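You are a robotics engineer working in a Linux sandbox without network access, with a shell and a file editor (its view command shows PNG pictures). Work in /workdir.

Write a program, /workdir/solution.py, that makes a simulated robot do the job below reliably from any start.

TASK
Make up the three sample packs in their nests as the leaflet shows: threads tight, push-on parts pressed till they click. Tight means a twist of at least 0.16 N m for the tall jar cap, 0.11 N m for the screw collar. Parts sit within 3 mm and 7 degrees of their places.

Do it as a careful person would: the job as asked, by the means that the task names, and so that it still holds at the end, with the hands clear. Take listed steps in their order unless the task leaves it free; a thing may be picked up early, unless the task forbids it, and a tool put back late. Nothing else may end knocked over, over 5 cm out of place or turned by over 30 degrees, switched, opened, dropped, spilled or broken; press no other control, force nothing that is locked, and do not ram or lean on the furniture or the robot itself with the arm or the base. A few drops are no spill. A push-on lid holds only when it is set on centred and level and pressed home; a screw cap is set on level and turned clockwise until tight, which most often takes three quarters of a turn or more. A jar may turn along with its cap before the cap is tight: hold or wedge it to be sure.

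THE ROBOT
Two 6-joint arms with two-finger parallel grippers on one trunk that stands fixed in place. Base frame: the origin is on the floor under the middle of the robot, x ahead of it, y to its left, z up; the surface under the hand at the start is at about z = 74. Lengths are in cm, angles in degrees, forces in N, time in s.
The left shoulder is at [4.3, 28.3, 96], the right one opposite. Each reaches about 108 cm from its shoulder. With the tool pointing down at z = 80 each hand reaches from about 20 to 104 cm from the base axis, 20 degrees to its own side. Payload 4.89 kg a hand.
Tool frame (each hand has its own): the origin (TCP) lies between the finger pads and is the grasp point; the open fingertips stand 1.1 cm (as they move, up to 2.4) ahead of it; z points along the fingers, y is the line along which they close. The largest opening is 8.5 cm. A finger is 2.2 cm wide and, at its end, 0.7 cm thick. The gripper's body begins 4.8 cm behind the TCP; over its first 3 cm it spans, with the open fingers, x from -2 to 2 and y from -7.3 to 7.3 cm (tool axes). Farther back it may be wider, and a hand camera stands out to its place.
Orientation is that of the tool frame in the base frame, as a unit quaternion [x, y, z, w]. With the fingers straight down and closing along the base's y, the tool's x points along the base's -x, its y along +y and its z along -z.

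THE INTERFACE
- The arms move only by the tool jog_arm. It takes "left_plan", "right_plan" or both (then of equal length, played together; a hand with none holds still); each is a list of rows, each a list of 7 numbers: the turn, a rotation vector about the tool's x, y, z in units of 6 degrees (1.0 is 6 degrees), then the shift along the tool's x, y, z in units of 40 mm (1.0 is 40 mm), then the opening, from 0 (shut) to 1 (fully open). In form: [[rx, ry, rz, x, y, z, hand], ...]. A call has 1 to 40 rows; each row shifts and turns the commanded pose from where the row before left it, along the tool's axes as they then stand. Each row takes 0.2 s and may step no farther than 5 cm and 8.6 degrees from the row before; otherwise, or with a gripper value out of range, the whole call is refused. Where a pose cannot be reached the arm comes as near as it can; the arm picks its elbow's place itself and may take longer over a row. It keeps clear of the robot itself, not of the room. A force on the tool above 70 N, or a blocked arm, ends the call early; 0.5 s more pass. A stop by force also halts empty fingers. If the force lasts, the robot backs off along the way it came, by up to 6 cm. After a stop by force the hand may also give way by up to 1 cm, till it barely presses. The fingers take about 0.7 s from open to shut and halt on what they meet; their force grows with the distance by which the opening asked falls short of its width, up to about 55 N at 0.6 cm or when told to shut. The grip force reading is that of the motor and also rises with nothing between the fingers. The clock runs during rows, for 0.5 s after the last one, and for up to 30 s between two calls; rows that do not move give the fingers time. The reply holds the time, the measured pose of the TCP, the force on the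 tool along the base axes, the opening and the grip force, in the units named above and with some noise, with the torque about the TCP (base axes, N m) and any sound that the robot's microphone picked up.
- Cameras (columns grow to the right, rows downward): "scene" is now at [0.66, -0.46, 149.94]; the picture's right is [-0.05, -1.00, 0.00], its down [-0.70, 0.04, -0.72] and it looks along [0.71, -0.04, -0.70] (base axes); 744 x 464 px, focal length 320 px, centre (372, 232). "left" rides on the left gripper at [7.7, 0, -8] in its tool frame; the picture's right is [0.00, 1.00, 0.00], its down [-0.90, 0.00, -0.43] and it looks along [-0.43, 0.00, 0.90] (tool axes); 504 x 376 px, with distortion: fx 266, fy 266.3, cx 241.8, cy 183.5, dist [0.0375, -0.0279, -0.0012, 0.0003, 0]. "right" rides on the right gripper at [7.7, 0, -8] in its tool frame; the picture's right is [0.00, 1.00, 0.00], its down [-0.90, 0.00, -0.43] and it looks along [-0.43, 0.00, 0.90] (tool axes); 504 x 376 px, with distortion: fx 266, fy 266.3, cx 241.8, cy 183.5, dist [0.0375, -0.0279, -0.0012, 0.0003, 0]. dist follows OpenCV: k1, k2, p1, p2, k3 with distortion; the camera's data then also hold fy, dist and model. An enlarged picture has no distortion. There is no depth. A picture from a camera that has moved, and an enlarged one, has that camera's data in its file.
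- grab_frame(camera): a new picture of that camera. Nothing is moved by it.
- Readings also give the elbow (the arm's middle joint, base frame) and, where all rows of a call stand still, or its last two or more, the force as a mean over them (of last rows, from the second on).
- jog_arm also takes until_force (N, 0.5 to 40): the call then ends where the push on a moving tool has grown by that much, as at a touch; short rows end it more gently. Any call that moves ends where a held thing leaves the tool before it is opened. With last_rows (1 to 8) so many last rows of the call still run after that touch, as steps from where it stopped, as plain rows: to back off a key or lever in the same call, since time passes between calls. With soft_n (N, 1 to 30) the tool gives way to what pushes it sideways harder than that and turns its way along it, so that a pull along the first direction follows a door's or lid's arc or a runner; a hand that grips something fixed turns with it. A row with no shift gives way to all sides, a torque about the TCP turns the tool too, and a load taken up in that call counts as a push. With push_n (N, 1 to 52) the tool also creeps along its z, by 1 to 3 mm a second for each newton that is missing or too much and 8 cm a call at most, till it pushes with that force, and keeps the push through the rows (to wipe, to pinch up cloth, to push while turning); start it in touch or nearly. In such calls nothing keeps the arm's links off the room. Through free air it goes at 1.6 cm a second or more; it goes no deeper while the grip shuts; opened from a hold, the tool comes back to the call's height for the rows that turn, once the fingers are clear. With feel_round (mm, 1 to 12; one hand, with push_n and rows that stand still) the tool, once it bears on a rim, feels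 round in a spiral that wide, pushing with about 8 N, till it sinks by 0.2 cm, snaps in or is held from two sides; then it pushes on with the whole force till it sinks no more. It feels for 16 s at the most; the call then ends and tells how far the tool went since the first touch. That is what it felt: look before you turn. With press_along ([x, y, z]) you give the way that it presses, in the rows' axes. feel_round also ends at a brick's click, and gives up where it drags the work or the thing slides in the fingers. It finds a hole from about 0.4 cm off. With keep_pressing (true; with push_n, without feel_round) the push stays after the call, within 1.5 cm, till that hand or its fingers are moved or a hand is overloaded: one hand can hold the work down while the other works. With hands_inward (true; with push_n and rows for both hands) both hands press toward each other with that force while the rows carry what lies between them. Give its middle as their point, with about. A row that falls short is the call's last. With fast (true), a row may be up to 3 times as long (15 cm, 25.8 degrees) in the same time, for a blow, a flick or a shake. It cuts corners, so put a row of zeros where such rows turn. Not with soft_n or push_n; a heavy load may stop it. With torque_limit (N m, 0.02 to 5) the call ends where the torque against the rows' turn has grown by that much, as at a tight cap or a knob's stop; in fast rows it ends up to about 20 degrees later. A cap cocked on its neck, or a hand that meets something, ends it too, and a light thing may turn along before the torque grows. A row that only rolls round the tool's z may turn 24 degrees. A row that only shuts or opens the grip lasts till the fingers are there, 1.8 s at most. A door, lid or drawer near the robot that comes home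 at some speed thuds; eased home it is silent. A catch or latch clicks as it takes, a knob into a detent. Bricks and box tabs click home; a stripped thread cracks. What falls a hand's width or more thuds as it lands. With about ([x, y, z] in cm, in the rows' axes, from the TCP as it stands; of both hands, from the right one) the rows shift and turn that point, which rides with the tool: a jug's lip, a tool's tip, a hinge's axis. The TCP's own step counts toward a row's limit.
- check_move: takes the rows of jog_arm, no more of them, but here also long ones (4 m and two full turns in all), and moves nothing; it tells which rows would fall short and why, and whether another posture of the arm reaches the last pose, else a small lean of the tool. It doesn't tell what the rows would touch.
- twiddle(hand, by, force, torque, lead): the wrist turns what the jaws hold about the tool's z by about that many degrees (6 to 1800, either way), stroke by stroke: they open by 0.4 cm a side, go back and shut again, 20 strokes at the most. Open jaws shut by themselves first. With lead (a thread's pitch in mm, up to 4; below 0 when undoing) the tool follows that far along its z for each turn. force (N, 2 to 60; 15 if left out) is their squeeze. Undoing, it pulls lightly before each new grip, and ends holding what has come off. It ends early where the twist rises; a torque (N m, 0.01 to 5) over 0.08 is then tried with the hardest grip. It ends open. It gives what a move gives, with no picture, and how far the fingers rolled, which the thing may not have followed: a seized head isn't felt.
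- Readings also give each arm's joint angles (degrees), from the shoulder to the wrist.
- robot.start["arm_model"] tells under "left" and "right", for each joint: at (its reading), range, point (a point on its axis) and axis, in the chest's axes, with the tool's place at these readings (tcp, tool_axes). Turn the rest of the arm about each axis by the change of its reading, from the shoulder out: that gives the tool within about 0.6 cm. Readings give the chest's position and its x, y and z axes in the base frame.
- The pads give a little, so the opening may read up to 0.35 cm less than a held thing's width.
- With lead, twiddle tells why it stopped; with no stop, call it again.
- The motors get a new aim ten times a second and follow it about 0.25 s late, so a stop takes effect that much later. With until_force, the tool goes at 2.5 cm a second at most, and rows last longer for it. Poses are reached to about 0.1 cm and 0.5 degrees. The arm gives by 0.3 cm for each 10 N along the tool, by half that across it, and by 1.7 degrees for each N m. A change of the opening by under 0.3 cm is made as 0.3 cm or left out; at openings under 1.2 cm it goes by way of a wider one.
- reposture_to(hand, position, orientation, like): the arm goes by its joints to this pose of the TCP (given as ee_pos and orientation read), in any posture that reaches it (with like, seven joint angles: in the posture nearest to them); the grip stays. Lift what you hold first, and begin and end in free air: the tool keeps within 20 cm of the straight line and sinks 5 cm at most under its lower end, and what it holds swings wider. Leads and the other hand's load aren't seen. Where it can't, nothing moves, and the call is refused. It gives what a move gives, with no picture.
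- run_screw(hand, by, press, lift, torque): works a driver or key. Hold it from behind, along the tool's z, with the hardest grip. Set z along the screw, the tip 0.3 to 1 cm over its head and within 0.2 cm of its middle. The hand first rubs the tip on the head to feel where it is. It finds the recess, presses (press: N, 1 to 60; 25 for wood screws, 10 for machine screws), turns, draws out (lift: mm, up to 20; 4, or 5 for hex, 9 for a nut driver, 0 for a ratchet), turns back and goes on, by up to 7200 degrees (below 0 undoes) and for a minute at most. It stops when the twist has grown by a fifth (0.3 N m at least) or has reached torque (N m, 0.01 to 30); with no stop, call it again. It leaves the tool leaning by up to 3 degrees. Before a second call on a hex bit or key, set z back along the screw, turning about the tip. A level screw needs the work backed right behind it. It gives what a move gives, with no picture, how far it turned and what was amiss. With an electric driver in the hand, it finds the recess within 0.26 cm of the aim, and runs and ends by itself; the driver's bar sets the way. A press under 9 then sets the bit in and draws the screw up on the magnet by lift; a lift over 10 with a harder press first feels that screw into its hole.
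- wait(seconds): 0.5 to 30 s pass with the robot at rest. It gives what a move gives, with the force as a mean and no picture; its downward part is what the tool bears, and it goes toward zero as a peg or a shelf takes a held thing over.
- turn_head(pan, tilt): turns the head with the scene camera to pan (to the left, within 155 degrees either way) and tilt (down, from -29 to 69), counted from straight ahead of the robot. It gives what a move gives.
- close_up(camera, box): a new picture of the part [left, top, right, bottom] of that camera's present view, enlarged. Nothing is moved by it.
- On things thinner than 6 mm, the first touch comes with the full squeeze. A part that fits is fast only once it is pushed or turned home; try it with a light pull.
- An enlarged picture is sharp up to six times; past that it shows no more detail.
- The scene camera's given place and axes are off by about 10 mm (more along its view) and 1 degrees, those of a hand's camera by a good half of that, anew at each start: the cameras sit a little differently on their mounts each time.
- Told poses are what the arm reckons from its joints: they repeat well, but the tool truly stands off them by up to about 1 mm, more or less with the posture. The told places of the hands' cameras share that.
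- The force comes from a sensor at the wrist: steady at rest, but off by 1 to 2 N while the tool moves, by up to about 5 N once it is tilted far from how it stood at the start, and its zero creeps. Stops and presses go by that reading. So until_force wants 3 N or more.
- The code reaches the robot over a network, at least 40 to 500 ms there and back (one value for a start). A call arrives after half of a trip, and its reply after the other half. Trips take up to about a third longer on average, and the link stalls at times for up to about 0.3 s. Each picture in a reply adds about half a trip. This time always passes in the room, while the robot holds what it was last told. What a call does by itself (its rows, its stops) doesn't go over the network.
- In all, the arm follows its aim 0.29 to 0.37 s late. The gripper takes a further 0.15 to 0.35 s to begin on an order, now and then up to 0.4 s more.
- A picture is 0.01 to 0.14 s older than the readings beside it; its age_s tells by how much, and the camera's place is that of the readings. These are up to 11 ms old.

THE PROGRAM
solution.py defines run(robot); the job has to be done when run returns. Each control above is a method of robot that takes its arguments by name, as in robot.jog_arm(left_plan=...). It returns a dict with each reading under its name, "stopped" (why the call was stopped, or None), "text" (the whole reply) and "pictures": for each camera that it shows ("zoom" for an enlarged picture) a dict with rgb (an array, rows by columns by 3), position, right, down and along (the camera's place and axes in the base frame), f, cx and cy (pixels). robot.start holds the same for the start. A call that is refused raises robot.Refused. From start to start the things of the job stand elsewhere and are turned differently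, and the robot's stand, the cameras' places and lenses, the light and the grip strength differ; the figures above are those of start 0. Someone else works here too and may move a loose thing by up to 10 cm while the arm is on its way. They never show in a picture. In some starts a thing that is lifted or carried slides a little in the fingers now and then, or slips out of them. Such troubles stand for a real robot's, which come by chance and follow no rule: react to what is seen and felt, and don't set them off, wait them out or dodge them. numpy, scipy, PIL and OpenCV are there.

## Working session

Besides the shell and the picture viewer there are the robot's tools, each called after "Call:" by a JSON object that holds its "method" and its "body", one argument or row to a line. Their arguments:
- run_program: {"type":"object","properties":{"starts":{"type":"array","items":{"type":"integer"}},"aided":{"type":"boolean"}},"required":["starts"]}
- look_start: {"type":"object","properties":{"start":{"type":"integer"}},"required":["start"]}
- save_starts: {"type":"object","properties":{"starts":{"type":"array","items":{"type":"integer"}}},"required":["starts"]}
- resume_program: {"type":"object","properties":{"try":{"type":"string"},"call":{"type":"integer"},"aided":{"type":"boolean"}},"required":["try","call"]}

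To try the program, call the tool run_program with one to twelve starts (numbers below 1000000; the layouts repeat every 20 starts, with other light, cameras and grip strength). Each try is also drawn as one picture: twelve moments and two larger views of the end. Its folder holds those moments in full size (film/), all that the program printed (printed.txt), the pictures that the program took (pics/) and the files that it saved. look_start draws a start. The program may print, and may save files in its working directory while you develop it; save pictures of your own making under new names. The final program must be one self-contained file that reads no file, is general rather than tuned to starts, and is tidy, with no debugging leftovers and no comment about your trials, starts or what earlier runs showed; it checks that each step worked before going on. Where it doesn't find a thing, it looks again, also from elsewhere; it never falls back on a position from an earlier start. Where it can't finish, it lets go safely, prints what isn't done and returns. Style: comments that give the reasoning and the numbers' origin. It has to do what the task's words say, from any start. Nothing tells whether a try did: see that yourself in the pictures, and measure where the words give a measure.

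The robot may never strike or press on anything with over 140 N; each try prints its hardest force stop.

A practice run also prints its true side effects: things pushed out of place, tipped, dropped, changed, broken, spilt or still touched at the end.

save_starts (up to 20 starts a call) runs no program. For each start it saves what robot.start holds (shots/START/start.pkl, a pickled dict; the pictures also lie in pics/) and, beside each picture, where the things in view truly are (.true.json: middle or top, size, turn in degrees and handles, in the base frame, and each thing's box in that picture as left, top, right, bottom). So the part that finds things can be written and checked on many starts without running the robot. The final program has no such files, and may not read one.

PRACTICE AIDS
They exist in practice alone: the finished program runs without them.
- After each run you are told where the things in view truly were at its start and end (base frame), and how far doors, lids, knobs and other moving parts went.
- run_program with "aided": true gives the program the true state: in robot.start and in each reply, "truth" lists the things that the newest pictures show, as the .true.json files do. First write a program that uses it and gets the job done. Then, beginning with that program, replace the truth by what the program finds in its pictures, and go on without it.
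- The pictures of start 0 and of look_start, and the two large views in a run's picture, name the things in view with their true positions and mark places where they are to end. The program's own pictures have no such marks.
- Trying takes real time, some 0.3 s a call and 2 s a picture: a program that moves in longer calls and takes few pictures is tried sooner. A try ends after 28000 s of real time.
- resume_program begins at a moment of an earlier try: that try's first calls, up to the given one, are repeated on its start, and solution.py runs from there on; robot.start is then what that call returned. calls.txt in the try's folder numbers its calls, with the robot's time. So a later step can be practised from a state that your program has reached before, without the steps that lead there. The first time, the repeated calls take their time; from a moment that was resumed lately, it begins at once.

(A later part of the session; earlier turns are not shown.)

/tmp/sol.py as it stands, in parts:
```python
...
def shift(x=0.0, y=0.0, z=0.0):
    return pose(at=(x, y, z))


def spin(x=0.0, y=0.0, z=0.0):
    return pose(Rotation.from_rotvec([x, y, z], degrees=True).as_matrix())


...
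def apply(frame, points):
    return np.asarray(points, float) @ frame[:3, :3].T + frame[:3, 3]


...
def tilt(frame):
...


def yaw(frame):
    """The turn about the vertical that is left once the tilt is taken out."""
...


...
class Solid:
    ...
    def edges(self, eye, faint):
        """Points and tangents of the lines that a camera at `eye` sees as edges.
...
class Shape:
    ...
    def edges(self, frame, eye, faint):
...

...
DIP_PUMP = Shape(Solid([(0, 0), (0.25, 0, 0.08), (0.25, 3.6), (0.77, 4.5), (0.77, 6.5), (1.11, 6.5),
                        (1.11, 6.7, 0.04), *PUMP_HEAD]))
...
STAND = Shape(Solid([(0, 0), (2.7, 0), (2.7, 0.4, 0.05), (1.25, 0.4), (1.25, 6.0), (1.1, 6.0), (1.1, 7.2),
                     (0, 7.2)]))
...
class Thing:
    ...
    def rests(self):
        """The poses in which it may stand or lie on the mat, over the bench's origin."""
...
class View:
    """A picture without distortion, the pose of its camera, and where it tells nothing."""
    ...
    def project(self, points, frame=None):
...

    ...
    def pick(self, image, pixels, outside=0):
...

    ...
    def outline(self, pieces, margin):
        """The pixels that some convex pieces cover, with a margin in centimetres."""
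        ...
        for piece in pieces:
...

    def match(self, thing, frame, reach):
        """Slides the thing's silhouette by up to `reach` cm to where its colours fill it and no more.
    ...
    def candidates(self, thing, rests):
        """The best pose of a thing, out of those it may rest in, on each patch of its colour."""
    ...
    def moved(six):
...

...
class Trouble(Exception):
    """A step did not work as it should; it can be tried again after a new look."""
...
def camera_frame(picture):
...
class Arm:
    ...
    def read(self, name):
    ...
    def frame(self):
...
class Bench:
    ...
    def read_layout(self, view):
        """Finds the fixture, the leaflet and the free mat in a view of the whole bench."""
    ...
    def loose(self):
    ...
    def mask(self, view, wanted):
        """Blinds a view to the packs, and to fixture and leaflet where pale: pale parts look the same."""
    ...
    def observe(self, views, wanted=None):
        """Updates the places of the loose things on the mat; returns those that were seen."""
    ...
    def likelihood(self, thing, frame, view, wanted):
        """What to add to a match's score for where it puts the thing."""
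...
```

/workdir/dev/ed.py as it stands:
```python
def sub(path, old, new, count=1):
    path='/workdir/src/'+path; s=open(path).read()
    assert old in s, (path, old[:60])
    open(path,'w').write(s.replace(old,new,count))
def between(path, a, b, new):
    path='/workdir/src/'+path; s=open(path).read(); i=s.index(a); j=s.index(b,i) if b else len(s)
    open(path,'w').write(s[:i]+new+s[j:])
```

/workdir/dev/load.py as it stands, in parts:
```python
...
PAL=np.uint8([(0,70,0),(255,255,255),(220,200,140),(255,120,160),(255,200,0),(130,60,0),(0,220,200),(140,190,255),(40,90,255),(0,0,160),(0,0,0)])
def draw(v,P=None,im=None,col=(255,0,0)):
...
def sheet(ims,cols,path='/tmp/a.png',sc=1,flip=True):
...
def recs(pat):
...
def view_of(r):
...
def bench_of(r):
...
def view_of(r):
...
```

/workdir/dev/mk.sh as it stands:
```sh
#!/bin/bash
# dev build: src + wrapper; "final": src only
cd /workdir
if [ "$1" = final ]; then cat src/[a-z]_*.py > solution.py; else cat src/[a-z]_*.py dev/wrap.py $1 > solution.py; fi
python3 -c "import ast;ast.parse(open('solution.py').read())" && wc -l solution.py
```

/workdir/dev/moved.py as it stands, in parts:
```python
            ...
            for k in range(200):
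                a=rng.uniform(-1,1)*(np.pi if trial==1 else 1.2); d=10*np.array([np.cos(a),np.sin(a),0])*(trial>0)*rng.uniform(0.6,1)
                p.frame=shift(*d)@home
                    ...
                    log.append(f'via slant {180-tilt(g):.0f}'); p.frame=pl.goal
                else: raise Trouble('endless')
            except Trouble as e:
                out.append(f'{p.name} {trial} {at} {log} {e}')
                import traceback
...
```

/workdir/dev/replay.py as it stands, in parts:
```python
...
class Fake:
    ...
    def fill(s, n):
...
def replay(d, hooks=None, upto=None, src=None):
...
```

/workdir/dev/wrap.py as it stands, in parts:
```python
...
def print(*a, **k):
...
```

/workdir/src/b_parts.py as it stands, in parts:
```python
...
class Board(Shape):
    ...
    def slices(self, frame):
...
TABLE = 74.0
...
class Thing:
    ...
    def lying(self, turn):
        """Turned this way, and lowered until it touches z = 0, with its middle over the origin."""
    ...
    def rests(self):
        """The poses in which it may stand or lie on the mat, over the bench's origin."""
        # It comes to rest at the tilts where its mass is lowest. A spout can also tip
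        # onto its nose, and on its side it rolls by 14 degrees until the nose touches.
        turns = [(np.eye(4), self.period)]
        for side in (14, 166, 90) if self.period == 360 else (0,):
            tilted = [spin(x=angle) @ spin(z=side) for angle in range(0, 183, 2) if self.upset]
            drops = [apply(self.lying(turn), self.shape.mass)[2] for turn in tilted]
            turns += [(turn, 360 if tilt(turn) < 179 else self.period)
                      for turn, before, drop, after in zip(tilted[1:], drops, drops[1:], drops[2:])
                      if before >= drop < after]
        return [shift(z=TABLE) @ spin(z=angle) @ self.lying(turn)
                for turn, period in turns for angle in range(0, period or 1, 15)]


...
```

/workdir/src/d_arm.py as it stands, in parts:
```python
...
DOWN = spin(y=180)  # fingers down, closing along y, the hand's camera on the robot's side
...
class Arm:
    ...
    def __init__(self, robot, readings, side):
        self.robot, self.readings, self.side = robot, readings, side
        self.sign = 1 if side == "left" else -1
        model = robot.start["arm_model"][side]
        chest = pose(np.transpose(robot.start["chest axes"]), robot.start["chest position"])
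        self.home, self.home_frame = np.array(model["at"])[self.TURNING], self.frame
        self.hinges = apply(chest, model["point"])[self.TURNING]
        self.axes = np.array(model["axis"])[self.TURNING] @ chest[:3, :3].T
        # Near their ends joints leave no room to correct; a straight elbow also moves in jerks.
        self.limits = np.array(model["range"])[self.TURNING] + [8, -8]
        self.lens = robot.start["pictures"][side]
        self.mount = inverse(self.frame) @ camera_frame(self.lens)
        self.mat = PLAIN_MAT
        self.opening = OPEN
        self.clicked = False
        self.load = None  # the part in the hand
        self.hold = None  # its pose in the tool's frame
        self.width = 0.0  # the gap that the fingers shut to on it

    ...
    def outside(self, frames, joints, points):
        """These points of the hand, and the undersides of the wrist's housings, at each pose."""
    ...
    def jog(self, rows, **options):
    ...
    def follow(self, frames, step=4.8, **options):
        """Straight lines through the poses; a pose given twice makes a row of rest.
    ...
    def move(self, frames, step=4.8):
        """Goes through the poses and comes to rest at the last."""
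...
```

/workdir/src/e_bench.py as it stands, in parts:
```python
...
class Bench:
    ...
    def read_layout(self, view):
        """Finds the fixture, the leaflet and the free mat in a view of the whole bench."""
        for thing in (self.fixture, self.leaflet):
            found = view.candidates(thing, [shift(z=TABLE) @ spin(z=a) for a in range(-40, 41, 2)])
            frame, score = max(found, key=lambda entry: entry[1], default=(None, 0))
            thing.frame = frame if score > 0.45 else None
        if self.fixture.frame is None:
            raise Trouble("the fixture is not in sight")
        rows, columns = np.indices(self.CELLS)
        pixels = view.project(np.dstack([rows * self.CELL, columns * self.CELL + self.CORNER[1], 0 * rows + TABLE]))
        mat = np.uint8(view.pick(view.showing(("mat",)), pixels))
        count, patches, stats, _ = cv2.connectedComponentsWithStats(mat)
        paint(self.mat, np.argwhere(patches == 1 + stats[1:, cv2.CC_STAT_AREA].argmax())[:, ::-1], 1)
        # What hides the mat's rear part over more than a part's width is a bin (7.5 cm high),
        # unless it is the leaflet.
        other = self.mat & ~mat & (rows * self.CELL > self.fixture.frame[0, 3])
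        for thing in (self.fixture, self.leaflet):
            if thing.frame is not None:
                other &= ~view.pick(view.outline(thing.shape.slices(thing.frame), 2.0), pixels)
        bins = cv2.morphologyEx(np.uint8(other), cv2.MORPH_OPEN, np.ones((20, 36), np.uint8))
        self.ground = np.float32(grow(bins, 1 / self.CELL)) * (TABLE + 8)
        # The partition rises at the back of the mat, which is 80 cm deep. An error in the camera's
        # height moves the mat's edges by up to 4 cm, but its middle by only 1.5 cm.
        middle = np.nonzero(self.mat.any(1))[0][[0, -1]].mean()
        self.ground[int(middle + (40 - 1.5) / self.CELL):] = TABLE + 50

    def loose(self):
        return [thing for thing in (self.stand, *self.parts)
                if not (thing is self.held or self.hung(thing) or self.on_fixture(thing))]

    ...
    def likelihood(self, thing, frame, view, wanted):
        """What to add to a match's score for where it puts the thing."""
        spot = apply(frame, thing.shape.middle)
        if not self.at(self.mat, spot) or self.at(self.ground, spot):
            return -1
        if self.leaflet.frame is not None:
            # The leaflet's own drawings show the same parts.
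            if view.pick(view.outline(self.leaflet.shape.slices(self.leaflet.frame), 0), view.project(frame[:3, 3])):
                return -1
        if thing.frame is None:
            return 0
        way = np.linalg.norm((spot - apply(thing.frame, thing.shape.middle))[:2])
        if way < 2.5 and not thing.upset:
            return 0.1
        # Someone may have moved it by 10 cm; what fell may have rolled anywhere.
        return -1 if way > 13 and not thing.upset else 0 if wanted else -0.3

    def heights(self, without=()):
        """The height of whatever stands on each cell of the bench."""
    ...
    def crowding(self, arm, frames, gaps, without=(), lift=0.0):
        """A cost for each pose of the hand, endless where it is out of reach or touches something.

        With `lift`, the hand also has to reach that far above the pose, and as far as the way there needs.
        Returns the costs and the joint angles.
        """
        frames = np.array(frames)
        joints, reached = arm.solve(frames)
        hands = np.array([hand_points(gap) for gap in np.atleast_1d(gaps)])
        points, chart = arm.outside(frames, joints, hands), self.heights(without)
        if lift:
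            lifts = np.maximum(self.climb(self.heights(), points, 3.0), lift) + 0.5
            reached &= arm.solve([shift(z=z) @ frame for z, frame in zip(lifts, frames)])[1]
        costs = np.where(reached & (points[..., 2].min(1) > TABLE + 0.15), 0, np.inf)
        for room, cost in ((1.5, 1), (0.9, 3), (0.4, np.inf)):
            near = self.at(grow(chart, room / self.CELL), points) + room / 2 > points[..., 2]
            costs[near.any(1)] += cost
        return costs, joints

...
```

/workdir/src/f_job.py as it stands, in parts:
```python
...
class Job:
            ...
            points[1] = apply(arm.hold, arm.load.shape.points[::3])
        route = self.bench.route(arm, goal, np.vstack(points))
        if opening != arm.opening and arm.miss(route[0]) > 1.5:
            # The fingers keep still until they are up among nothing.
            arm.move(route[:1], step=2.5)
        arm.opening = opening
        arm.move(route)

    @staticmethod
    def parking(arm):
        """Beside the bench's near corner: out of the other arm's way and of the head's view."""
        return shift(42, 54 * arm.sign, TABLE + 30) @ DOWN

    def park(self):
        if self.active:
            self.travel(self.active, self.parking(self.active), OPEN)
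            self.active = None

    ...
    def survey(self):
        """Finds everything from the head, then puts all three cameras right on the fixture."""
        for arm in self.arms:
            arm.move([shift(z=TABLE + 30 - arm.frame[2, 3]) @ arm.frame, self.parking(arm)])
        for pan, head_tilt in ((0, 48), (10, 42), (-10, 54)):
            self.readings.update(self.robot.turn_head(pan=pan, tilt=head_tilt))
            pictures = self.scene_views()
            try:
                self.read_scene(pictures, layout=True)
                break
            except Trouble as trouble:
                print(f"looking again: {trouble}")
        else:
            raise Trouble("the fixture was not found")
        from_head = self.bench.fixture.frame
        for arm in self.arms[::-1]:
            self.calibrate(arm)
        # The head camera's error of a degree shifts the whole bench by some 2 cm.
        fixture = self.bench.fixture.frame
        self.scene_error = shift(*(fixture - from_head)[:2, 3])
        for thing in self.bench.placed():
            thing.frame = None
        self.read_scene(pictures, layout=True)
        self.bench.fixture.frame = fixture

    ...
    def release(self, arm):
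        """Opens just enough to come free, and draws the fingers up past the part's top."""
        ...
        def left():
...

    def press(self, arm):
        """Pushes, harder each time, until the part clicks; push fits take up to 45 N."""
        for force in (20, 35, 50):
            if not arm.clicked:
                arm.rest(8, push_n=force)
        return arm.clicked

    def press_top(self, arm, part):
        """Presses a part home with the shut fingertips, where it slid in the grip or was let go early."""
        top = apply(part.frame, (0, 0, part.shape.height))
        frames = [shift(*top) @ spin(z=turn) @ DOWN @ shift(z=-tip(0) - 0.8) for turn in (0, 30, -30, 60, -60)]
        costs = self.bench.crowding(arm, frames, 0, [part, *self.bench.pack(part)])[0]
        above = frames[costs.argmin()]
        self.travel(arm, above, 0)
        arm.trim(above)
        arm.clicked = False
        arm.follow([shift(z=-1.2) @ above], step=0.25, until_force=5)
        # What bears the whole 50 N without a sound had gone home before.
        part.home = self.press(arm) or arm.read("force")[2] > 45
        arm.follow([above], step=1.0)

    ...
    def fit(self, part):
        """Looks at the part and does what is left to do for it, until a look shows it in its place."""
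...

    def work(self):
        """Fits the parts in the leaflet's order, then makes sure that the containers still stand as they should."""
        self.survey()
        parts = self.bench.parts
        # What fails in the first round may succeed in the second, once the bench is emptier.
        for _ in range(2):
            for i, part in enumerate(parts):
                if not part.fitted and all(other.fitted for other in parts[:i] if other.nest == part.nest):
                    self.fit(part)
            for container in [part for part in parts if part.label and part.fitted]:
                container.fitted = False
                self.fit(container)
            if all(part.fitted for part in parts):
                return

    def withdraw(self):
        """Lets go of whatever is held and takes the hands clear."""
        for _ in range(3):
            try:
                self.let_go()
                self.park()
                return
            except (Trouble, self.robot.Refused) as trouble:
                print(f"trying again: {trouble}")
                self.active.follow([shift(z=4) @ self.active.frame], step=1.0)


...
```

```bash
cd /workdir; export OPENBLAS_NUM_THREADS=1; cat > /tmp/q.py <<'E'
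exec(open('/workdir/dev/load.py').read())
R={r['n']:r for r in recs('024_start21')}
ims=[]
for n in (309,319):
    r=R[n]; v=view_of(r); b=bench_of(r); p=b.dip_pump; p.upset=True; b.stand.shape=STAND; b.mat[:]=1
    b.mask(v,p)
    for t in b.loose():
        for f,s in v.candidates(t,t.rests()):
            print(n,t.name,apply(f,t.shape.middle),'tilt %.0f'%tilt(f),'%.2f'%s,b.likelihood(t,f,v,t is p))
    print([t.name for t in b.observe([v],p)])
    ims+=[draw(v),PAL[v.names]]
sheet(ims,2)
E
python3 /tmp/q.py
```

```text
309 dip tube pump [ 77.443 -20.205  74.895] tilt 84 0.57 -1
309 sealing disc [ 76.047 -20.623  75.   ] tilt 0 0.35 -1
309 screw collar [ 75.574 -23.328  74.95 ] tilt 0 0.84 0.1
309 screw collar [ 90.509 -21.976  74.95 ] tilt 0 0.35 -1
309 screw collar [94.709 -9.632 74.95 ] tilt 0 0.40 -1
309 airless pump [ 74.947 -21.051  75.85 ] tilt 0 0.41 -1
309 tall jar cap [ 74.952 -21.702  75.56 ] tilt 0 0.46 -1
309 spout head [ 63.584 -37.218  75.   ] tilt 0 0.67 0.1
309 airless actuator [ 76.037 -20.756  74.815] tilt 0 0.46 -1
['screw collar', 'spout head']
319 dip tube stand [ 74.316 -20.907  77.6  ] tilt 0 0.29 -1
319 dip tube stand [ 81.58  -35.099  77.6  ] tilt 0 0.42 0.1
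319 dip tube pump [ 77.567 -20.102  74.895] tilt 84 0.57 -1
319 dip tube pump [ 80.031 -36.773  74.895] tilt 84 0.50 0
319 follower piston [ 69.522 -42.512  74.8  ] tilt 0 0.27 0.1
319 sealing disc [ 75.895 -20.836  75.   ] tilt 0 0.34 -1
319 sealing disc [ 80.464 -34.851  75.   ] tilt 0 0.43 -1
319 screw collar [ 75.498 -23.271  74.95 ] tilt 0 0.85 0.1
319 screw collar [ 90.36  -20.721  74.95 ] tilt 0 0.38 -1
319 screw collar [ 92.268 -11.003  74.95 ] tilt 0 0.25 -1
319 airless pump [ 74.844 -20.954  75.85 ] tilt 0 0.41 -1
319 airless pump [ 79.8   -34.818  75.85 ] tilt 0 0.43 -1
319 tall jar cap [ 75.772 -22.118  75.56 ] tilt 0 0.47 -1
319 spout head [ 63.578 -37.21   75.   ] tilt 0 0.80 0.1
319 airless actuator [ 76.671 -20.46   74.815] tilt 0 0.53 -1
319 airless actuator [ 79.819 -35.652  74.815] tilt 0 0.52 -1
['screw collar', 'spout head', 'dip tube stand']
```

View /tmp/a.png

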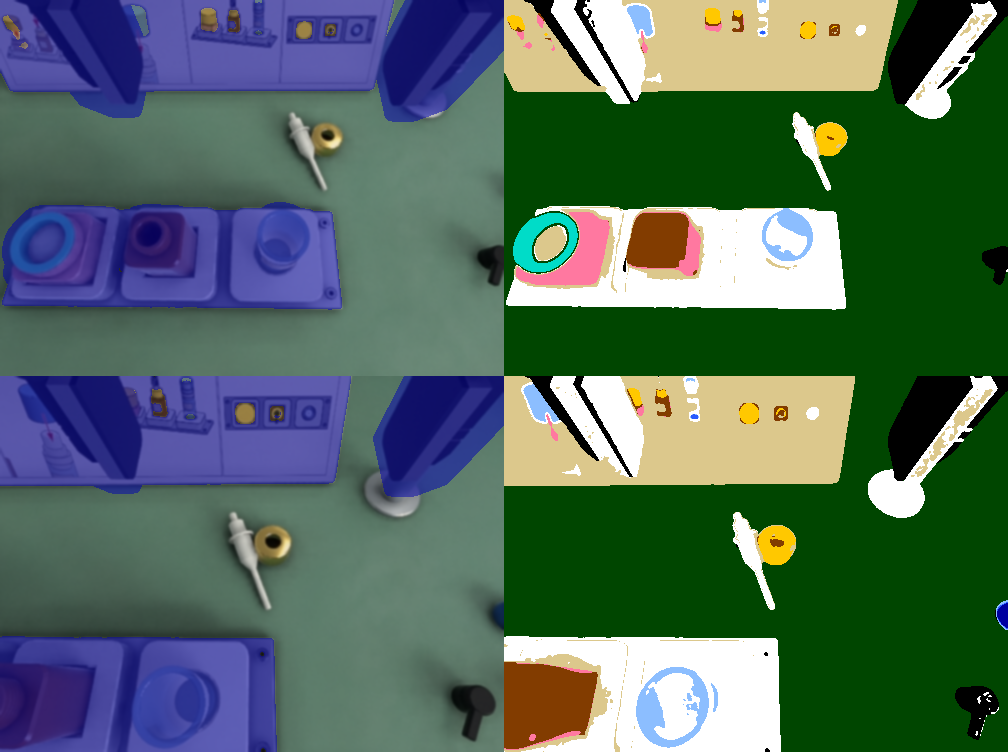

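```bash
cd /workdir; export OPENBLAS_NUM_THREADS=1; cat > /tmp/q.py <<'E'
exec(open('/workdir/dev/load.py').read())
R={r['n']:r for r in recs('024_start21')}
ims=[]
r=R[319]; v=view_of(r); b=bench_of(r); p=b.dip_pump; p.upset=True; b.stand.shape=STAND; b.mat[:]=1
b.mask(v,p)
print(r['truth'][p.name])
res=[]
for rest in p.rests():
    f,s=v.match(p,shift(74.2,-21.3)@rest,6); res.append((s,f))
    print('%.0f %.0f'%(tilt(f),np.degrees(np.arctan2(f[1,2],f[0,2]))),apply(f,p.shape.middle),'%.2f'%s, '%.2f'%v.match(p,f,0.5)[1])
for s,f in sorted(res,key=lambda e:-e[0])[:4]:
    ims.append(draw(v,p.shape.edges(f,v.eye,False)[0]))
sheet(ims,2)
E
python3 /tmp/q.py
```

```text
{'name': 'dip tube pump', 'centre': [74.2, -21.3, 74.8], 'size': [2.2, 2.2, 9.0], 'yaw': -41.0, 'tilt': 82, 'foot_top_z': [72.9, 76.7]}
0 0 [ 73.944 -20.705  78.5  ] 0.47 0.48
84 -90 [ 76.472 -19.315  74.895] 0.19 0.19
84 -75 [ 75.89  -19.956  74.895] 0.20 0.20
84 -60 [ 75.407 -19.973  74.895] 0.19 0.21
84 -45 [ 75.213 -19.805  74.895] 0.19 0.20
84 -30 [ 75.217 -20.066  74.895] 0.22 0.22
84 -15 [ 74.65  -20.085  74.895] 0.27 0.27
84 -0 [ 74.286 -20.784  74.895] 0.34 0.34
84 15 [ 73.565 -21.648  74.895] 0.52 0.52
84 30 [ 74.483 -21.641  74.895] 0.43 0.42
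84 45 [ 73.302 -22.241  74.895] 0.36 0.33
84 60 [ 75.625 -21.983  74.895] 0.26 0.26
84 75 [ 76.113 -22.071  74.895] 0.22 0.22
84 90 [ 76.304 -21.627  74.895] 0.19 0.20
84 105 [ 76.907 -21.981  74.895] 0.20 0.21
84 120 [ 76.606 -21.981  74.895] 0.20 0.22
84 135 [ 76.805 -21.891  74.895] 0.21 0.22
84 150 [ 77.41  -21.709  74.895] 0.24 0.25
84 165 [ 77.815 -21.253  74.895] 0.29 0.33
84 180 [ 78.429 -20.329  74.895] 0.38 0.38
84 -165 [ 77.289 -20.269  74.895] 0.55 0.56
84 -150 [ 77.999 -19.521  74.895] 0.49 0.52
84 -135 [ 77.174 -19.284  74.895] 0.32 0.34
84 -120 [ 75.688 -19.349  74.895] 0.26 0.27
84 -105 [ 76.858 -18.314  74.895] 0.20 0.22
180 -90 [ 75.466 -20.514  78.5  ] 0.44 0.47
```

View /tmp/a.png

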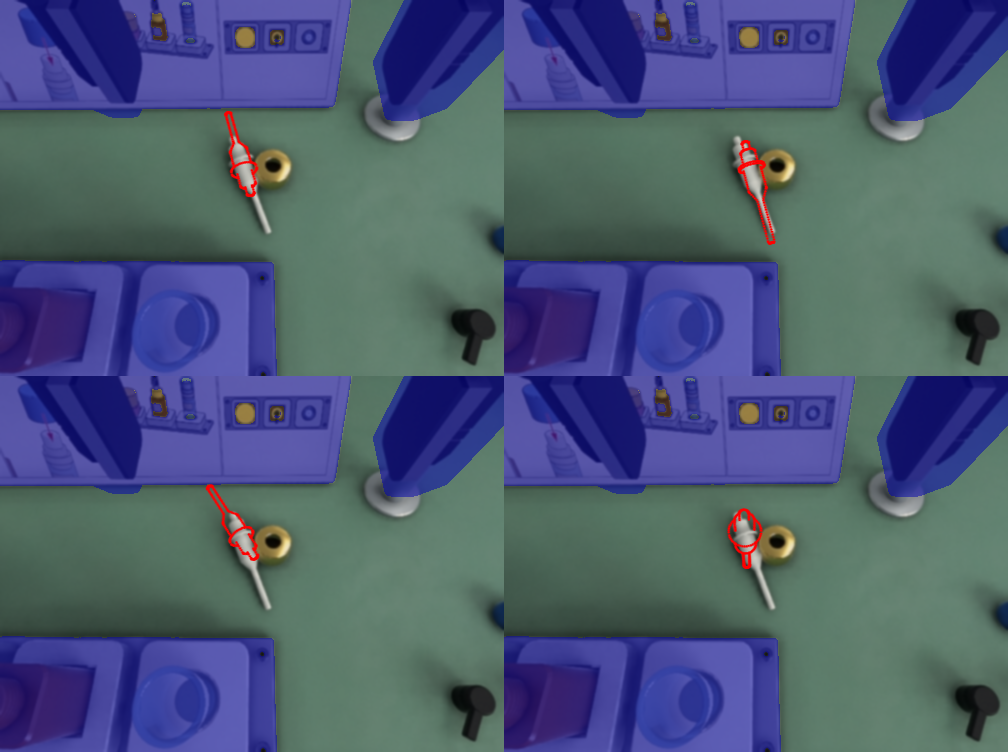

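```bash
cd /workdir; export OPENBLAS_NUM_THREADS=1; cat dev/plans.py | head -50; cat dev/replay.py | head -60
```

```text
exec(open('/workdir/dev/load.py').read())
import json
class R0: pass
for n in map(int,sys.argv[1:]):
    rb=R0(); rb.start=pickle.load(open(f'/workdir/shots/{n}/start.pkl','rb')); job=Job(rb); b=job.bench
    T={}
    for m in (n%20,n%20+20):
        for f in glob.glob(f'/workdir/shots/{m}/pics/*.true.json'):
            for t in json.load(open(f))['things']: T[t['name']]=t
    pic=rb.start['pictures']['scene']
    try: b.read_layout(View(pic,camera_frame(pic)))
    except Trouble as e: print(n,e); continue
    v=View(pic,camera_frame(pic)); offs=[]
    for p in b.parts[:3]+[b.parts[9],b.parts[3],b.parts[5]]:
        c=v.candidates(p,p.rests())
        if c and p.name in T:
            o=min((np.array(T[p.name]['centre'][:2])-f[:2,3] for f,s in c),key=np.linalg.norm)
            if np.linalg.norm(o)<6: offs.append(o)
    off=np.median(offs,0); b.mat[:]=0; b.read_layout(View(pic,shift(*off)@camera_frame(pic)))
    b.ground[:int(100/b.CELL)]=0
    for p in [*b.parts,b.stand]:
        if p.name in T: p.frame=true_frame({'truth':T},p) if p is not b.stand else shift(*T[p.name]['centre'][:2],74)
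    out=[]
    for p in b.parts:
        if p.frame is None: out.append(p.name+':?'); continue
        for k in range(3):
            t=time.time()
            try: pl=job.plan(p); arm=pl.arm
            except Trouble as e: out.append(f'{p.name}:FAIL {p.frame[:3,3]}'); break
            if pl.final:
                if pl.opening<pl.width+1: out.append(p.name+':narrow')
                if arm is not job.arms_for(p.frame[:3,3])[0]: out.append(p.name+':other')
                if 0:
                    arm.load=p; low=pl.goal@pl.grip
                    print(p.name,b.crowding(arm,[low@spin(z=a) for a in range(0,360,15)],p.width+1,[p,*b.pack(p)])[0]); arm.load=None
                break
            out.append(f'{p.name}:via {p.frame[:2,3]}->{pl.goal[:2,3]} slant {180-tilt(p.frame@pl.grip):.0f} {time.time()-t:.1f}s'); p.frame=pl.goal
        if p is b.dip_pump: b.stand.shape=STAND
        p.frame,p.fitted=b.seat(p),True
    print(n,off,b.fixture.frame[:2,3],b.leaflet.frame is not None,out,flush=True)
"""replay(run_dir, src=None, hooks=fn, upto=N): feeds a run's replies to a program again."""
import pickle, cv2, glob, os, io, contextlib, numpy as np
class Stop(BaseException): pass
class Fake:
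    class Refused(Exception): pass
    def __init__(s, d, upto=None):
        s.d, s.log, s.n, s.upto = d, pickle.load(open(d + '/log.pkl', 'rb')), 0, upto
        s.truth = {}
        files = sorted((f for f in glob.glob(d + '/pics/*.png') if not os.path.basename(f).startswith('000')), key=lambda f: int(os.path.basename(f).split('_')[0]))
        shots = [(n, k) for n, l in enumerate(s.log) if n and not isinstance(l[2], str) for k in l[2]['pictures']]
        if len(files) != len(shots): print('pictures', len(files), len(shots))
        s.files = dict(zip(shots, files)); s.files.update({(0, k): f'{d}/pics/000_{k}.png' for k in ('left', 'right', 'scene')})
        s.start = s.fill(0)
    def fill(s, n):
        r = s.log[n][2]
        if isinstance(r, str): raise s.Refused(r)
        r = dict(r); r['pictures'] = {k: dict(p) for k, p in r['pictures'].items()}
        for k, p in r['pictures'].items():
            p['rgb'] = cv2.imread(s.files[n, k])[..., ::-1].copy()
        for t in r.get('truth') or []: s.truth[t['name']] = t
        return r
    def __getattr__(s, name):
        def call(**kw):
            s.n += 1
            if s.n >= len(s.log) or (s.upto and s.n > s.upto) or s.log[s.n][0] != name: raise Stop(s.n, name)
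            return s.fill(s.n)
        return call
def source(d):
    s = open(d + '/solution.py').read()
    a = s.split('# ======================= development wrapper')[0]
    return a + ("\n# ---- dev:" + s.split("\n# ---- dev:", 1)[1] if "\n# ---- dev:" in s else "")
def replay(d, hooks=None, upto=None, src=None):
    g = {'__name__': 'sol'}
    import sys, types
    m = types.ModuleType('sol'); sys.modules['sol'] = m; g = m.__dict__
    exec(compile(src or source(d), d + '/solution.py', 'exec'), g)
    robot = Fake(d, upto)
    job = g['Job'](robot)
    if hooks: hooks(g, robot, job)
    try: job.work()
    except (Stop, Exception) as e: print('replay stopped', repr(e))
    return g, robot, job
def tap(cls, name, fn):
    inner = getattr(cls, name)
    def outer(*a, **k):
        r = inner(*a, **k); fn(r, *a, **k); return r
    setattr(cls, name, outer)
def collect(d, out=None):
    """All hand views of a run with the state at that time: for offline perception work."""
    import copy, sys
    if os.path.exists(d + '/recs.pkl'):
        f = Fake(d); recs = [dict(r, run=d, file=f.files[r['n'], 'zoom']) for r in pickle.load(open(d + '/recs.pkl', 'rb'))]
        pickle.dump(recs, open(d + '/views.pkl', 'wb'))
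        return recs
    recs = []
    def hooks(g, robot, job):
        def got(view, arm, *a, **k):
            f = sys._getframe(2); callers = []
            part = None
            while f and f.f_code.co_name != 'work':
```

```bash
cd /workdir; export OPENBLAS_NUM_THREADS=1; cat > /tmp/q.py <<'E'
exec(open('/workdir/dev/load.py').read())
exec(open('/workdir/dev/replay.py').read().split('def source')[0])
for d in sorted(glob.glob('runs/01[78]*')+glob.glob('runs/02[124]*')):
    try: f=Fake(d)
    except Exception as e: continue
    n=[n for (n,k) in sorted(f.files) if k=='scene' and n>0 and f.log[n][0]=='grab_frame'][0]
    pic=f.fill(n)['pictures']['scene']; b=Bench(); b.read_layout(View(pic,camera_frame(pic)))
    rows=np.nonzero(b.mat.any(1))[0][[0,-1]]*b.CELL; 
    k=int(b.fixture.frame[0,3]/b.CELL)
    cols=np.nonzero(b.mat.any(0))[0][[0,-1]]*b.CELL-90; c2=np.nonzero(b.mat[k])[0][[0,-1]]*b.CELL-90
    fx=b.fixture.frame[:2,3]
    print(d[5:],fx,'x',rows-fx[0],'y',cols-fx[1],'at fixture',c2-fx[1],'mid %.1f'%(c2.mean()-fx[1]),'yaw %.1f'%yaw(b.fixture.frame))
E
python3 /tmp/q.py
```

```text
017_start13 [75.147 -1.263] x [-39.897  39.103] y [-68.237  69.013] at fixture [-68.237  67.513] mid -0.4 yaw 0.0
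017_start15 [75.509 -8.538] x [-41.259  42.991] y [-71.212  69.788] at fixture [-71.212  69.288] mid -1.0 yaw 2.0
017_start7 [68.087  0.066] x [-40.087  42.663] y [-71.066  69.434] at fixture [-71.066  69.434] mid -0.8 yaw 0.0
017_start9 [76.151 -5.353] x [-40.651  41.099] y [-68.897  70.103] at fixture [-68.897  69.603] mid 0.4 yaw 0.0
018_start27 [68.485 -0.757] x [-39.985  40.765] y [-68.743  70.257] at fixture [-68.743  70.007] mid 0.6 yaw -2.0
018_start5 [64.234 -8.612] x [-40.234  42.516] y [-70.388  69.862] at fixture [-70.138  69.612] mid -0.3 yaw 2.0
018_start6 [62.09  -9.349] x [-41.09  44.16] y [-71.651  70.849] at fixture [-71.651  70.349] mid -0.7 yaw 0.0
018_start8 [63.232  6.462] x [-40.232  41.518] y [-69.712  71.788] at fixture [-69.712  71.288] mid 0.8 yaw 0.0
021_start10 [62.699 -9.432] x [-40.199  41.051] y [-70.068  70.182] at fixture [-70.068  70.182] mid 0.1 yaw 0.0
021_start11 [71.426  5.068] x [-39.676  43.074] y [-70.818  69.432] at fixture [-70.318  69.432] mid -0.4 yaw 0.0
021_start12 [64.384  2.58 ] x [-40.134  42.116] y [-69.33  71.42] at fixture [-69.33  70.67] mid 0.7 yaw 0.0
021_start14 [ 62.801 -10.336] x [-39.301  39.699] y [-69.914  69.336] at fixture [-69.664  68.836] mid -0.4 yaw 0.0
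021_start16 [72.345  1.394] x [-39.095  40.655] y [-68.894  67.106] at fixture [-68.394  67.106] mid -0.6 yaw 2.0
021_start17 [68.075  1.79 ] x [-40.575  42.425] y [-71.04  70.96] at fixture [-70.79  70.71] mid -0.0 yaw 2.0
021_start18 [73.224 -2.538] x [-39.974  41.276] y [-68.962  70.038] at fixture [-68.962  69.788] mid 0.4 yaw -2.0
021_start19 [72.987 -0.994] x [-41.987  44.263] y [-74.006  71.494] at fixture [-73.256  71.244] mid -1.0 yaw 0.0
022_start0 [77.892 -0.793] x [-40.392  40.858] y [-69.457  69.793] at fixture [-69.457  69.043] mid -0.2 yaw -2.0
022_start1 [65.066 -9.906] x [-40.566  42.184] y [-70.594  71.156] at fixture [-70.344  71.156] mid 0.4 yaw -2.0
022_start2 [72.253  4.673] x [-40.753  41.247] y [-69.923  70.077] at fixture [-69.423  69.077] mid -0.2 yaw -2.0
022_start3 [ 74.266 -10.161] x [-41.016  41.734] y [-71.339  70.411] at fixture [-71.089  70.411] mid -0.3 yaw 0.0
024_start20 [79.651  0.337] x [-40.401  43.099] y [-70.587  69.163] at fixture [-70.337  68.913] mid -0.7 yaw 0.0
024_start21 [65.177 -4.828] x [-40.177  45.323] y [-68.172  72.828] at fixture [-67.922  72.828] mid 2.5 yaw -2.0
024_start23 [72.451 -8.551] x [-40.201  40.299] y [-68.699  69.801] at fixture [-68.449  69.301] mid 0.4 yaw 0.0
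024_start24 [ 71.405 -10.429] x [-40.405  42.595] y [-71.571  70.679] at fixture [-71.071  70.679] mid -0.2 yaw 0.0
```

```bash
cd /workdir; export OPENBLAS_NUM_THREADS=1; cp -r src /tmp/src_v4; cat > /tmp/e.py <<'E'
exec(open('/workdir/dev/ed.py').read())
# final inspection out
between('f_job.py','    def work(self):','    def withdraw','''    def work(self):
        """Fits the parts in the leaflet's order; a pack that lacks a part gets none of its later ones."""
        self.survey()
        parts = self.bench.parts
        # What fails in the first round may succeed in the second, once the bench is emptier.
        for _, (i, part) in product(range(2), enumerate(parts)):
            if not part.fitted and all(other.fitted for other in parts[:i] if other.nest == part.nest):
                self.fit(part)

''')
# parking
between('f_job.py','    @staticmethod\n    def parking','    def park(self)','')
sub('f_job.py','self.parking(self.active)','self.active.parking')
sub('f_job.py','arm.move([shift(z=TABLE + 30 - arm.frame[2, 3]) @ arm.frame, self.parking(arm)])','arm.move([shift(z=(arm.parking - arm.frame)[2, 3]) @ arm.frame, arm.parking])')
sub('d_arm.py','''        self.lens = robot.start["pictures"][side]
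''','''        # Drawn in before its own shoulder, it is out of the other arm's way and of the head's view.
        self.parking = shift(36, 40 * self.sign, TABLE + 36) @ DOWN
        self.lens = robot.start["pictures"][side]
''')
sub('e_bench.py','''        points, chart = arm.outside(frames, joints, hands), self.heights(without)
''','''        points, chart = arm.outside(frames, joints, hands), self.heights(without)
        # The other hand is parked opposite; with their cameras two hands take up 25 cm.
        reached &= np.linalg.norm(frames[:, :2, 3] - arm.parking[:2, 3] * [1, -1], axis=1) > 25
''')
between('e_bench.py','        # The partition rises at the back','    def loose','''        # A partition rises 40 cm behind the mat's middle, and the room's wall 74 cm to its left. An
        # error in the camera's height moves the mat's edges by up to 4 cm, but its middle by only 1.5 cm.
        x, y = (np.nonzero(self.mat.any(axis))[0][[0, -1]].mean() for axis in (1, 0))
        self.ground[int(x + (40 - 1.5) / self.CELL):] = self.ground[:, int(y + (74 - 1.5) / self.CELL):] = 200

''')
sub('e_bench.py','''            if view.pick(view.outline(self.leaflet.shape.slices(self.leaflet.frame), 0), view.project(frame[:3, 3])):
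''','''            board = view.outline(self.leaflet.shape.slices(self.leaflet.frame), 0)
            if view.pick(board, view.project([*spot[:2], TABLE])):
''')
sub('b_parts.py','''        return [shift(z=TABLE) @ spin(z=angle) @ self.lying(turn)
                for turn, period in turns for angle in range(0, period or 1, 15)]''','''        # The dip tube is so slender that it misses its own silhouette when turned by 7 degrees.
        step = 5 if self.shape is DIP_PUMP else 15
        return [shift(z=TABLE) @ spin(z=angle) @ self.lying(turn)
                for turn, period in turns for angle in range(0, period or 1, step)]''')
between('f_job.py','    def press(self, arm):','    def press_top','''    def press(self, arm):
        """Pushes, harder each time, until the part clicks; push fits take up to 45 N."""
        felt = 0.0
        for force in (20, 35, 50):
            if not arm.clicked:
                arm.rest(8, push_n=force)
                felt = arm.read("force")[2]
        # The push leaves the arm's aim 0.5 mm deeper for each newton; most of that is taken back.
        arm.jog([[0, 0, 0, 0, 0, -0.042 * felt / 4]])
        # What bears the whole 50 N without a sound had gone home before.
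        return arm.clicked or felt > 45

''')
sub('f_job.py','''        # What bears the whole 50 N without a sound had gone home before.
        part.home = self.press(arm) or arm.read("force")[2] > 45
        arm.follow([above], step=1.0)''','''        part.home = self.press(arm)
        arm.move([above], step=1.0)''')
E
python3 /tmp/e.py; grep -n "parking" dev/*.py src/*.py | cut -c1-160; grep -h -A1 "push_n': 50" runs/0*/trace.txt | cut -c1-170 | head -30
```

```text
dev/moved.py:11:    for a in job.arms: put(a,job.parking(a))
dev/moved.py:42:            for a in job.arms: put(a,job.parking(a))
src/d_arm.py:83:        self.parking = shift(36, 40 * self.sign, TABLE + 36) @ DOWN
src/e_bench.py:217:        reached &= np.linalg.norm(frames[:, :2, 3] - arm.parking[:2, 3] * [1, -1], axis=1) > 25
src/f_job.py:47:            self.travel(self.active, self.active.parking, OPEN)
src/f_job.py:97:            arm.move([shift(z=(arm.parking - arm.frame)[2, 3]) @ arm.frame, arm.parking])
[ 962 2030.3]     jog 8 {'push_n': 50} z 88.76 F [-4.0, 4.4, 49.1] Tz -0.08 gap 2.13  
[ 962 2030.3]   press -> False
--
[ 696 1519.7]     jog 8 {'push_n': 50} z 78.75 F [-10.9, 7.3, 49.0] Tz -0.37 gap 1.89  
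[ 696 1519.7]   press -> False
```

```bash
cd /workdir; export OPENBLAS_NUM_THREADS=1; cat > /tmp/e.py <<'E'
exec(open('/workdir/dev/ed.py').read())
between('f_job.py','    def press(self, arm):','    def press_top','''    def press(self, arm):
        """Pushes, harder each time, until the part clicks; push fits take up to 45 N. Returns the last force."""
        felt = 0.0
        for force in (20, 35, 50):
            if not arm.clicked:
                arm.rest(8, push_n=force)
                felt = arm.read("force")[2]
        # The push leaves the arm's aim 0.5 mm deeper for each newton; most of that is taken back.
        arm.jog([[0, 0, 0, 0, 0, -0.042 * felt / 4]])
        return felt

''')
sub('f_job.py','''        part.home = self.press(arm)
        arm.move([above], step=1.0)''','''        # What bears the whole 50 N without a sound had gone home before.
        part.home = self.press(arm) > 45 or arm.clicked
        arm.move([above], step=1.0)''')
sub('f_job.py','''            part.home = self.press(arm)
        self.release(arm)''','''            self.press(arm)
            part.home = arm.clicked
        self.release(arm)''')
E
python3 /tmp/e.py; sed -i 's/job.parking(a)/a.parking/' dev/moved.py; sed -n 1,8p dev/moved.py; sed -n 38,50p dev/moved.py
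```

```text
"""Offline: parts moved by up to 10 cm; are looks, plans and routes found?"""
src=open('/workdir/dev/plans.py').read()
head=src[:src.index("    out=[]")].replace("    b.ground[:int(100/b.CELL)]=0\n","""    k=np.nonzero((b.ground>100).any(1))[0].min(); b.ground[:k]=0
    fx=round((b.fixture.frame[0,3]-3.5)/5)*5+3.5; b.ground[:]=0; b.ground[int((fx+38.1)/b.CELL):]=TABLE+50
""")
body='''
    def put(arm,f):
        j=arm.solve([f])[0][0]; s=arm.side
            except Trouble as e:
                out.append(f'{p.name} {trial} {at} {log} {e}')
                import traceback
                pickle.dump(dict(n=n,part=p.name,readings={k:v for k,v in job.readings.items() if k!='pictures'},frames={t.name:t.frame for t in [b.fixture,b.leaflet,b.stand,*b.parts]},fitted=[q.name for q in b.parts if q.fitted],mat=b.mat,ground=b.ground,full=b.stand.shape is FULL_STAND,tb=traceback.format_exc()),open(f'/tmp/case_{n}_{p.name.split()[-1]}_{trial}.pkl','wb'))
            for a in job.arms: put(a,a.parking)
            job.active=None
        if p is b.dip_pump: b.stand.shape=STAND
        p.frame,p.fitted=b.seat(p),True
    print(n,fx,cnt,out,flush=True)
'''
exec(head+body)
```

```bash
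cd /workdir; export OPENBLAS_NUM_THREADS=1; python3 - <<'E'
s=open('dev/moved.py').read()
a=s.index('    k=np.nonzero((b.ground>100)'); b=s.index('""")\nbody')
s=s[:a]+'''    fx=round((b.fixture.frame[0,3]-3.5)/5)*5+3.5; fy=round((b.fixture.frame[1,3]-1)/5)*5+1; b.ground[:]=0; b.ground[int((fx+38.1)/b.CELL):]=200; b.ground[:,int((fy+90+71.5)/b.CELL):]=200
'''+s[b:]
s=s.replace("a=rng.uniform(-1,1)*(np.pi if trial==1 else 1.2);","a=rng.uniform(-1,1)*(np.pi if trial==1 else 1.2)+(trial==3)*np.pi/2*np.sign(home[1,3]);")
open('dev/moved.py','w').write(s)
E
(python3 dev/moved.py 0 1 2 3 4 5 6 7 8 9 > /tmp/m1.txt 2>&1 &  python3 dev/moved.py 10 11 12 13 14 15 16 17 18 19 > /tmp/m2.txt 2>&1; wait); cut -c1-700 /tmp/m1.txt /tmp/m2.txt
```

```text
0 78.5 49 []
1 63.5 48 []
2 73.5 49 []
3 73.5 48 []
4 68.5 49 []
5 63.5 49 []
6 58.5 49 []
7 68.5 49 []
8 63.5 49 []
9 73.5 48 []
10 63.5 48 []
11 68.5 49 []
12 63.5 49 []
13 78.5 47 []
14 63.5 49 []
15 73.5 48 []
16 73.5 47 []
17 68.5 49 []
18 73.5 49 []
19 68.5 48 []
```

```bash
cd /workdir; export OPENBLAS_NUM_THREADS=1; python3 - <<'E'
s=open('dev/moved.py').read()
s=s.replace("                else: raise Trouble('endless')\n","                else: raise Trouble('endless')\n                if log: out.append(f'({p.name} {trial} {at} {log})')\n")
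open('dev/moved.py','w').write(s)
E
(python3 dev/moved.py 1 2 3 > /tmp/m1.txt 2>&1 &  python3 dev/moved.py 5 11 19 > /tmp/m2.txt 2>&1; wait); cut -c1-900 /tmp/m1.txt /tmp/m2.txt; dev/mk.sh
```

```text
1 63.5 48 ["(sealing disc 3 [55. 45.] ['via slant 5'])", "(blue overcap 3 [75. 44.] ['via slant 5'])"]
2 73.5 49 ["(blue overcap 2 [87. 63.] ['via slant 15'])", "(blue overcap 3 [76. 63.] ['via slant 5'])"]
3 73.5 48 []
5 63.5 49 ["(refill pod 1 [71. 49.] ['via slant 25'])", "(refill pod 2 [82. 43.] ['via slant 25'])", "(refill pod 3 [73. 50.] ['via slant 25'])"]
11 68.5 49 []
19 68.5 48 ["(airless barrel 1 [ 98. -37.] ['via slant 25'])", "(airless barrel 2 [ 97. -37.] ['via slant 15'])", "(sealing disc 2 [86. 57.] ['via slant 15'])", "(tall jar cap 2 [97. 30.] ['via slant 5'])"]
2001 solution.py
```

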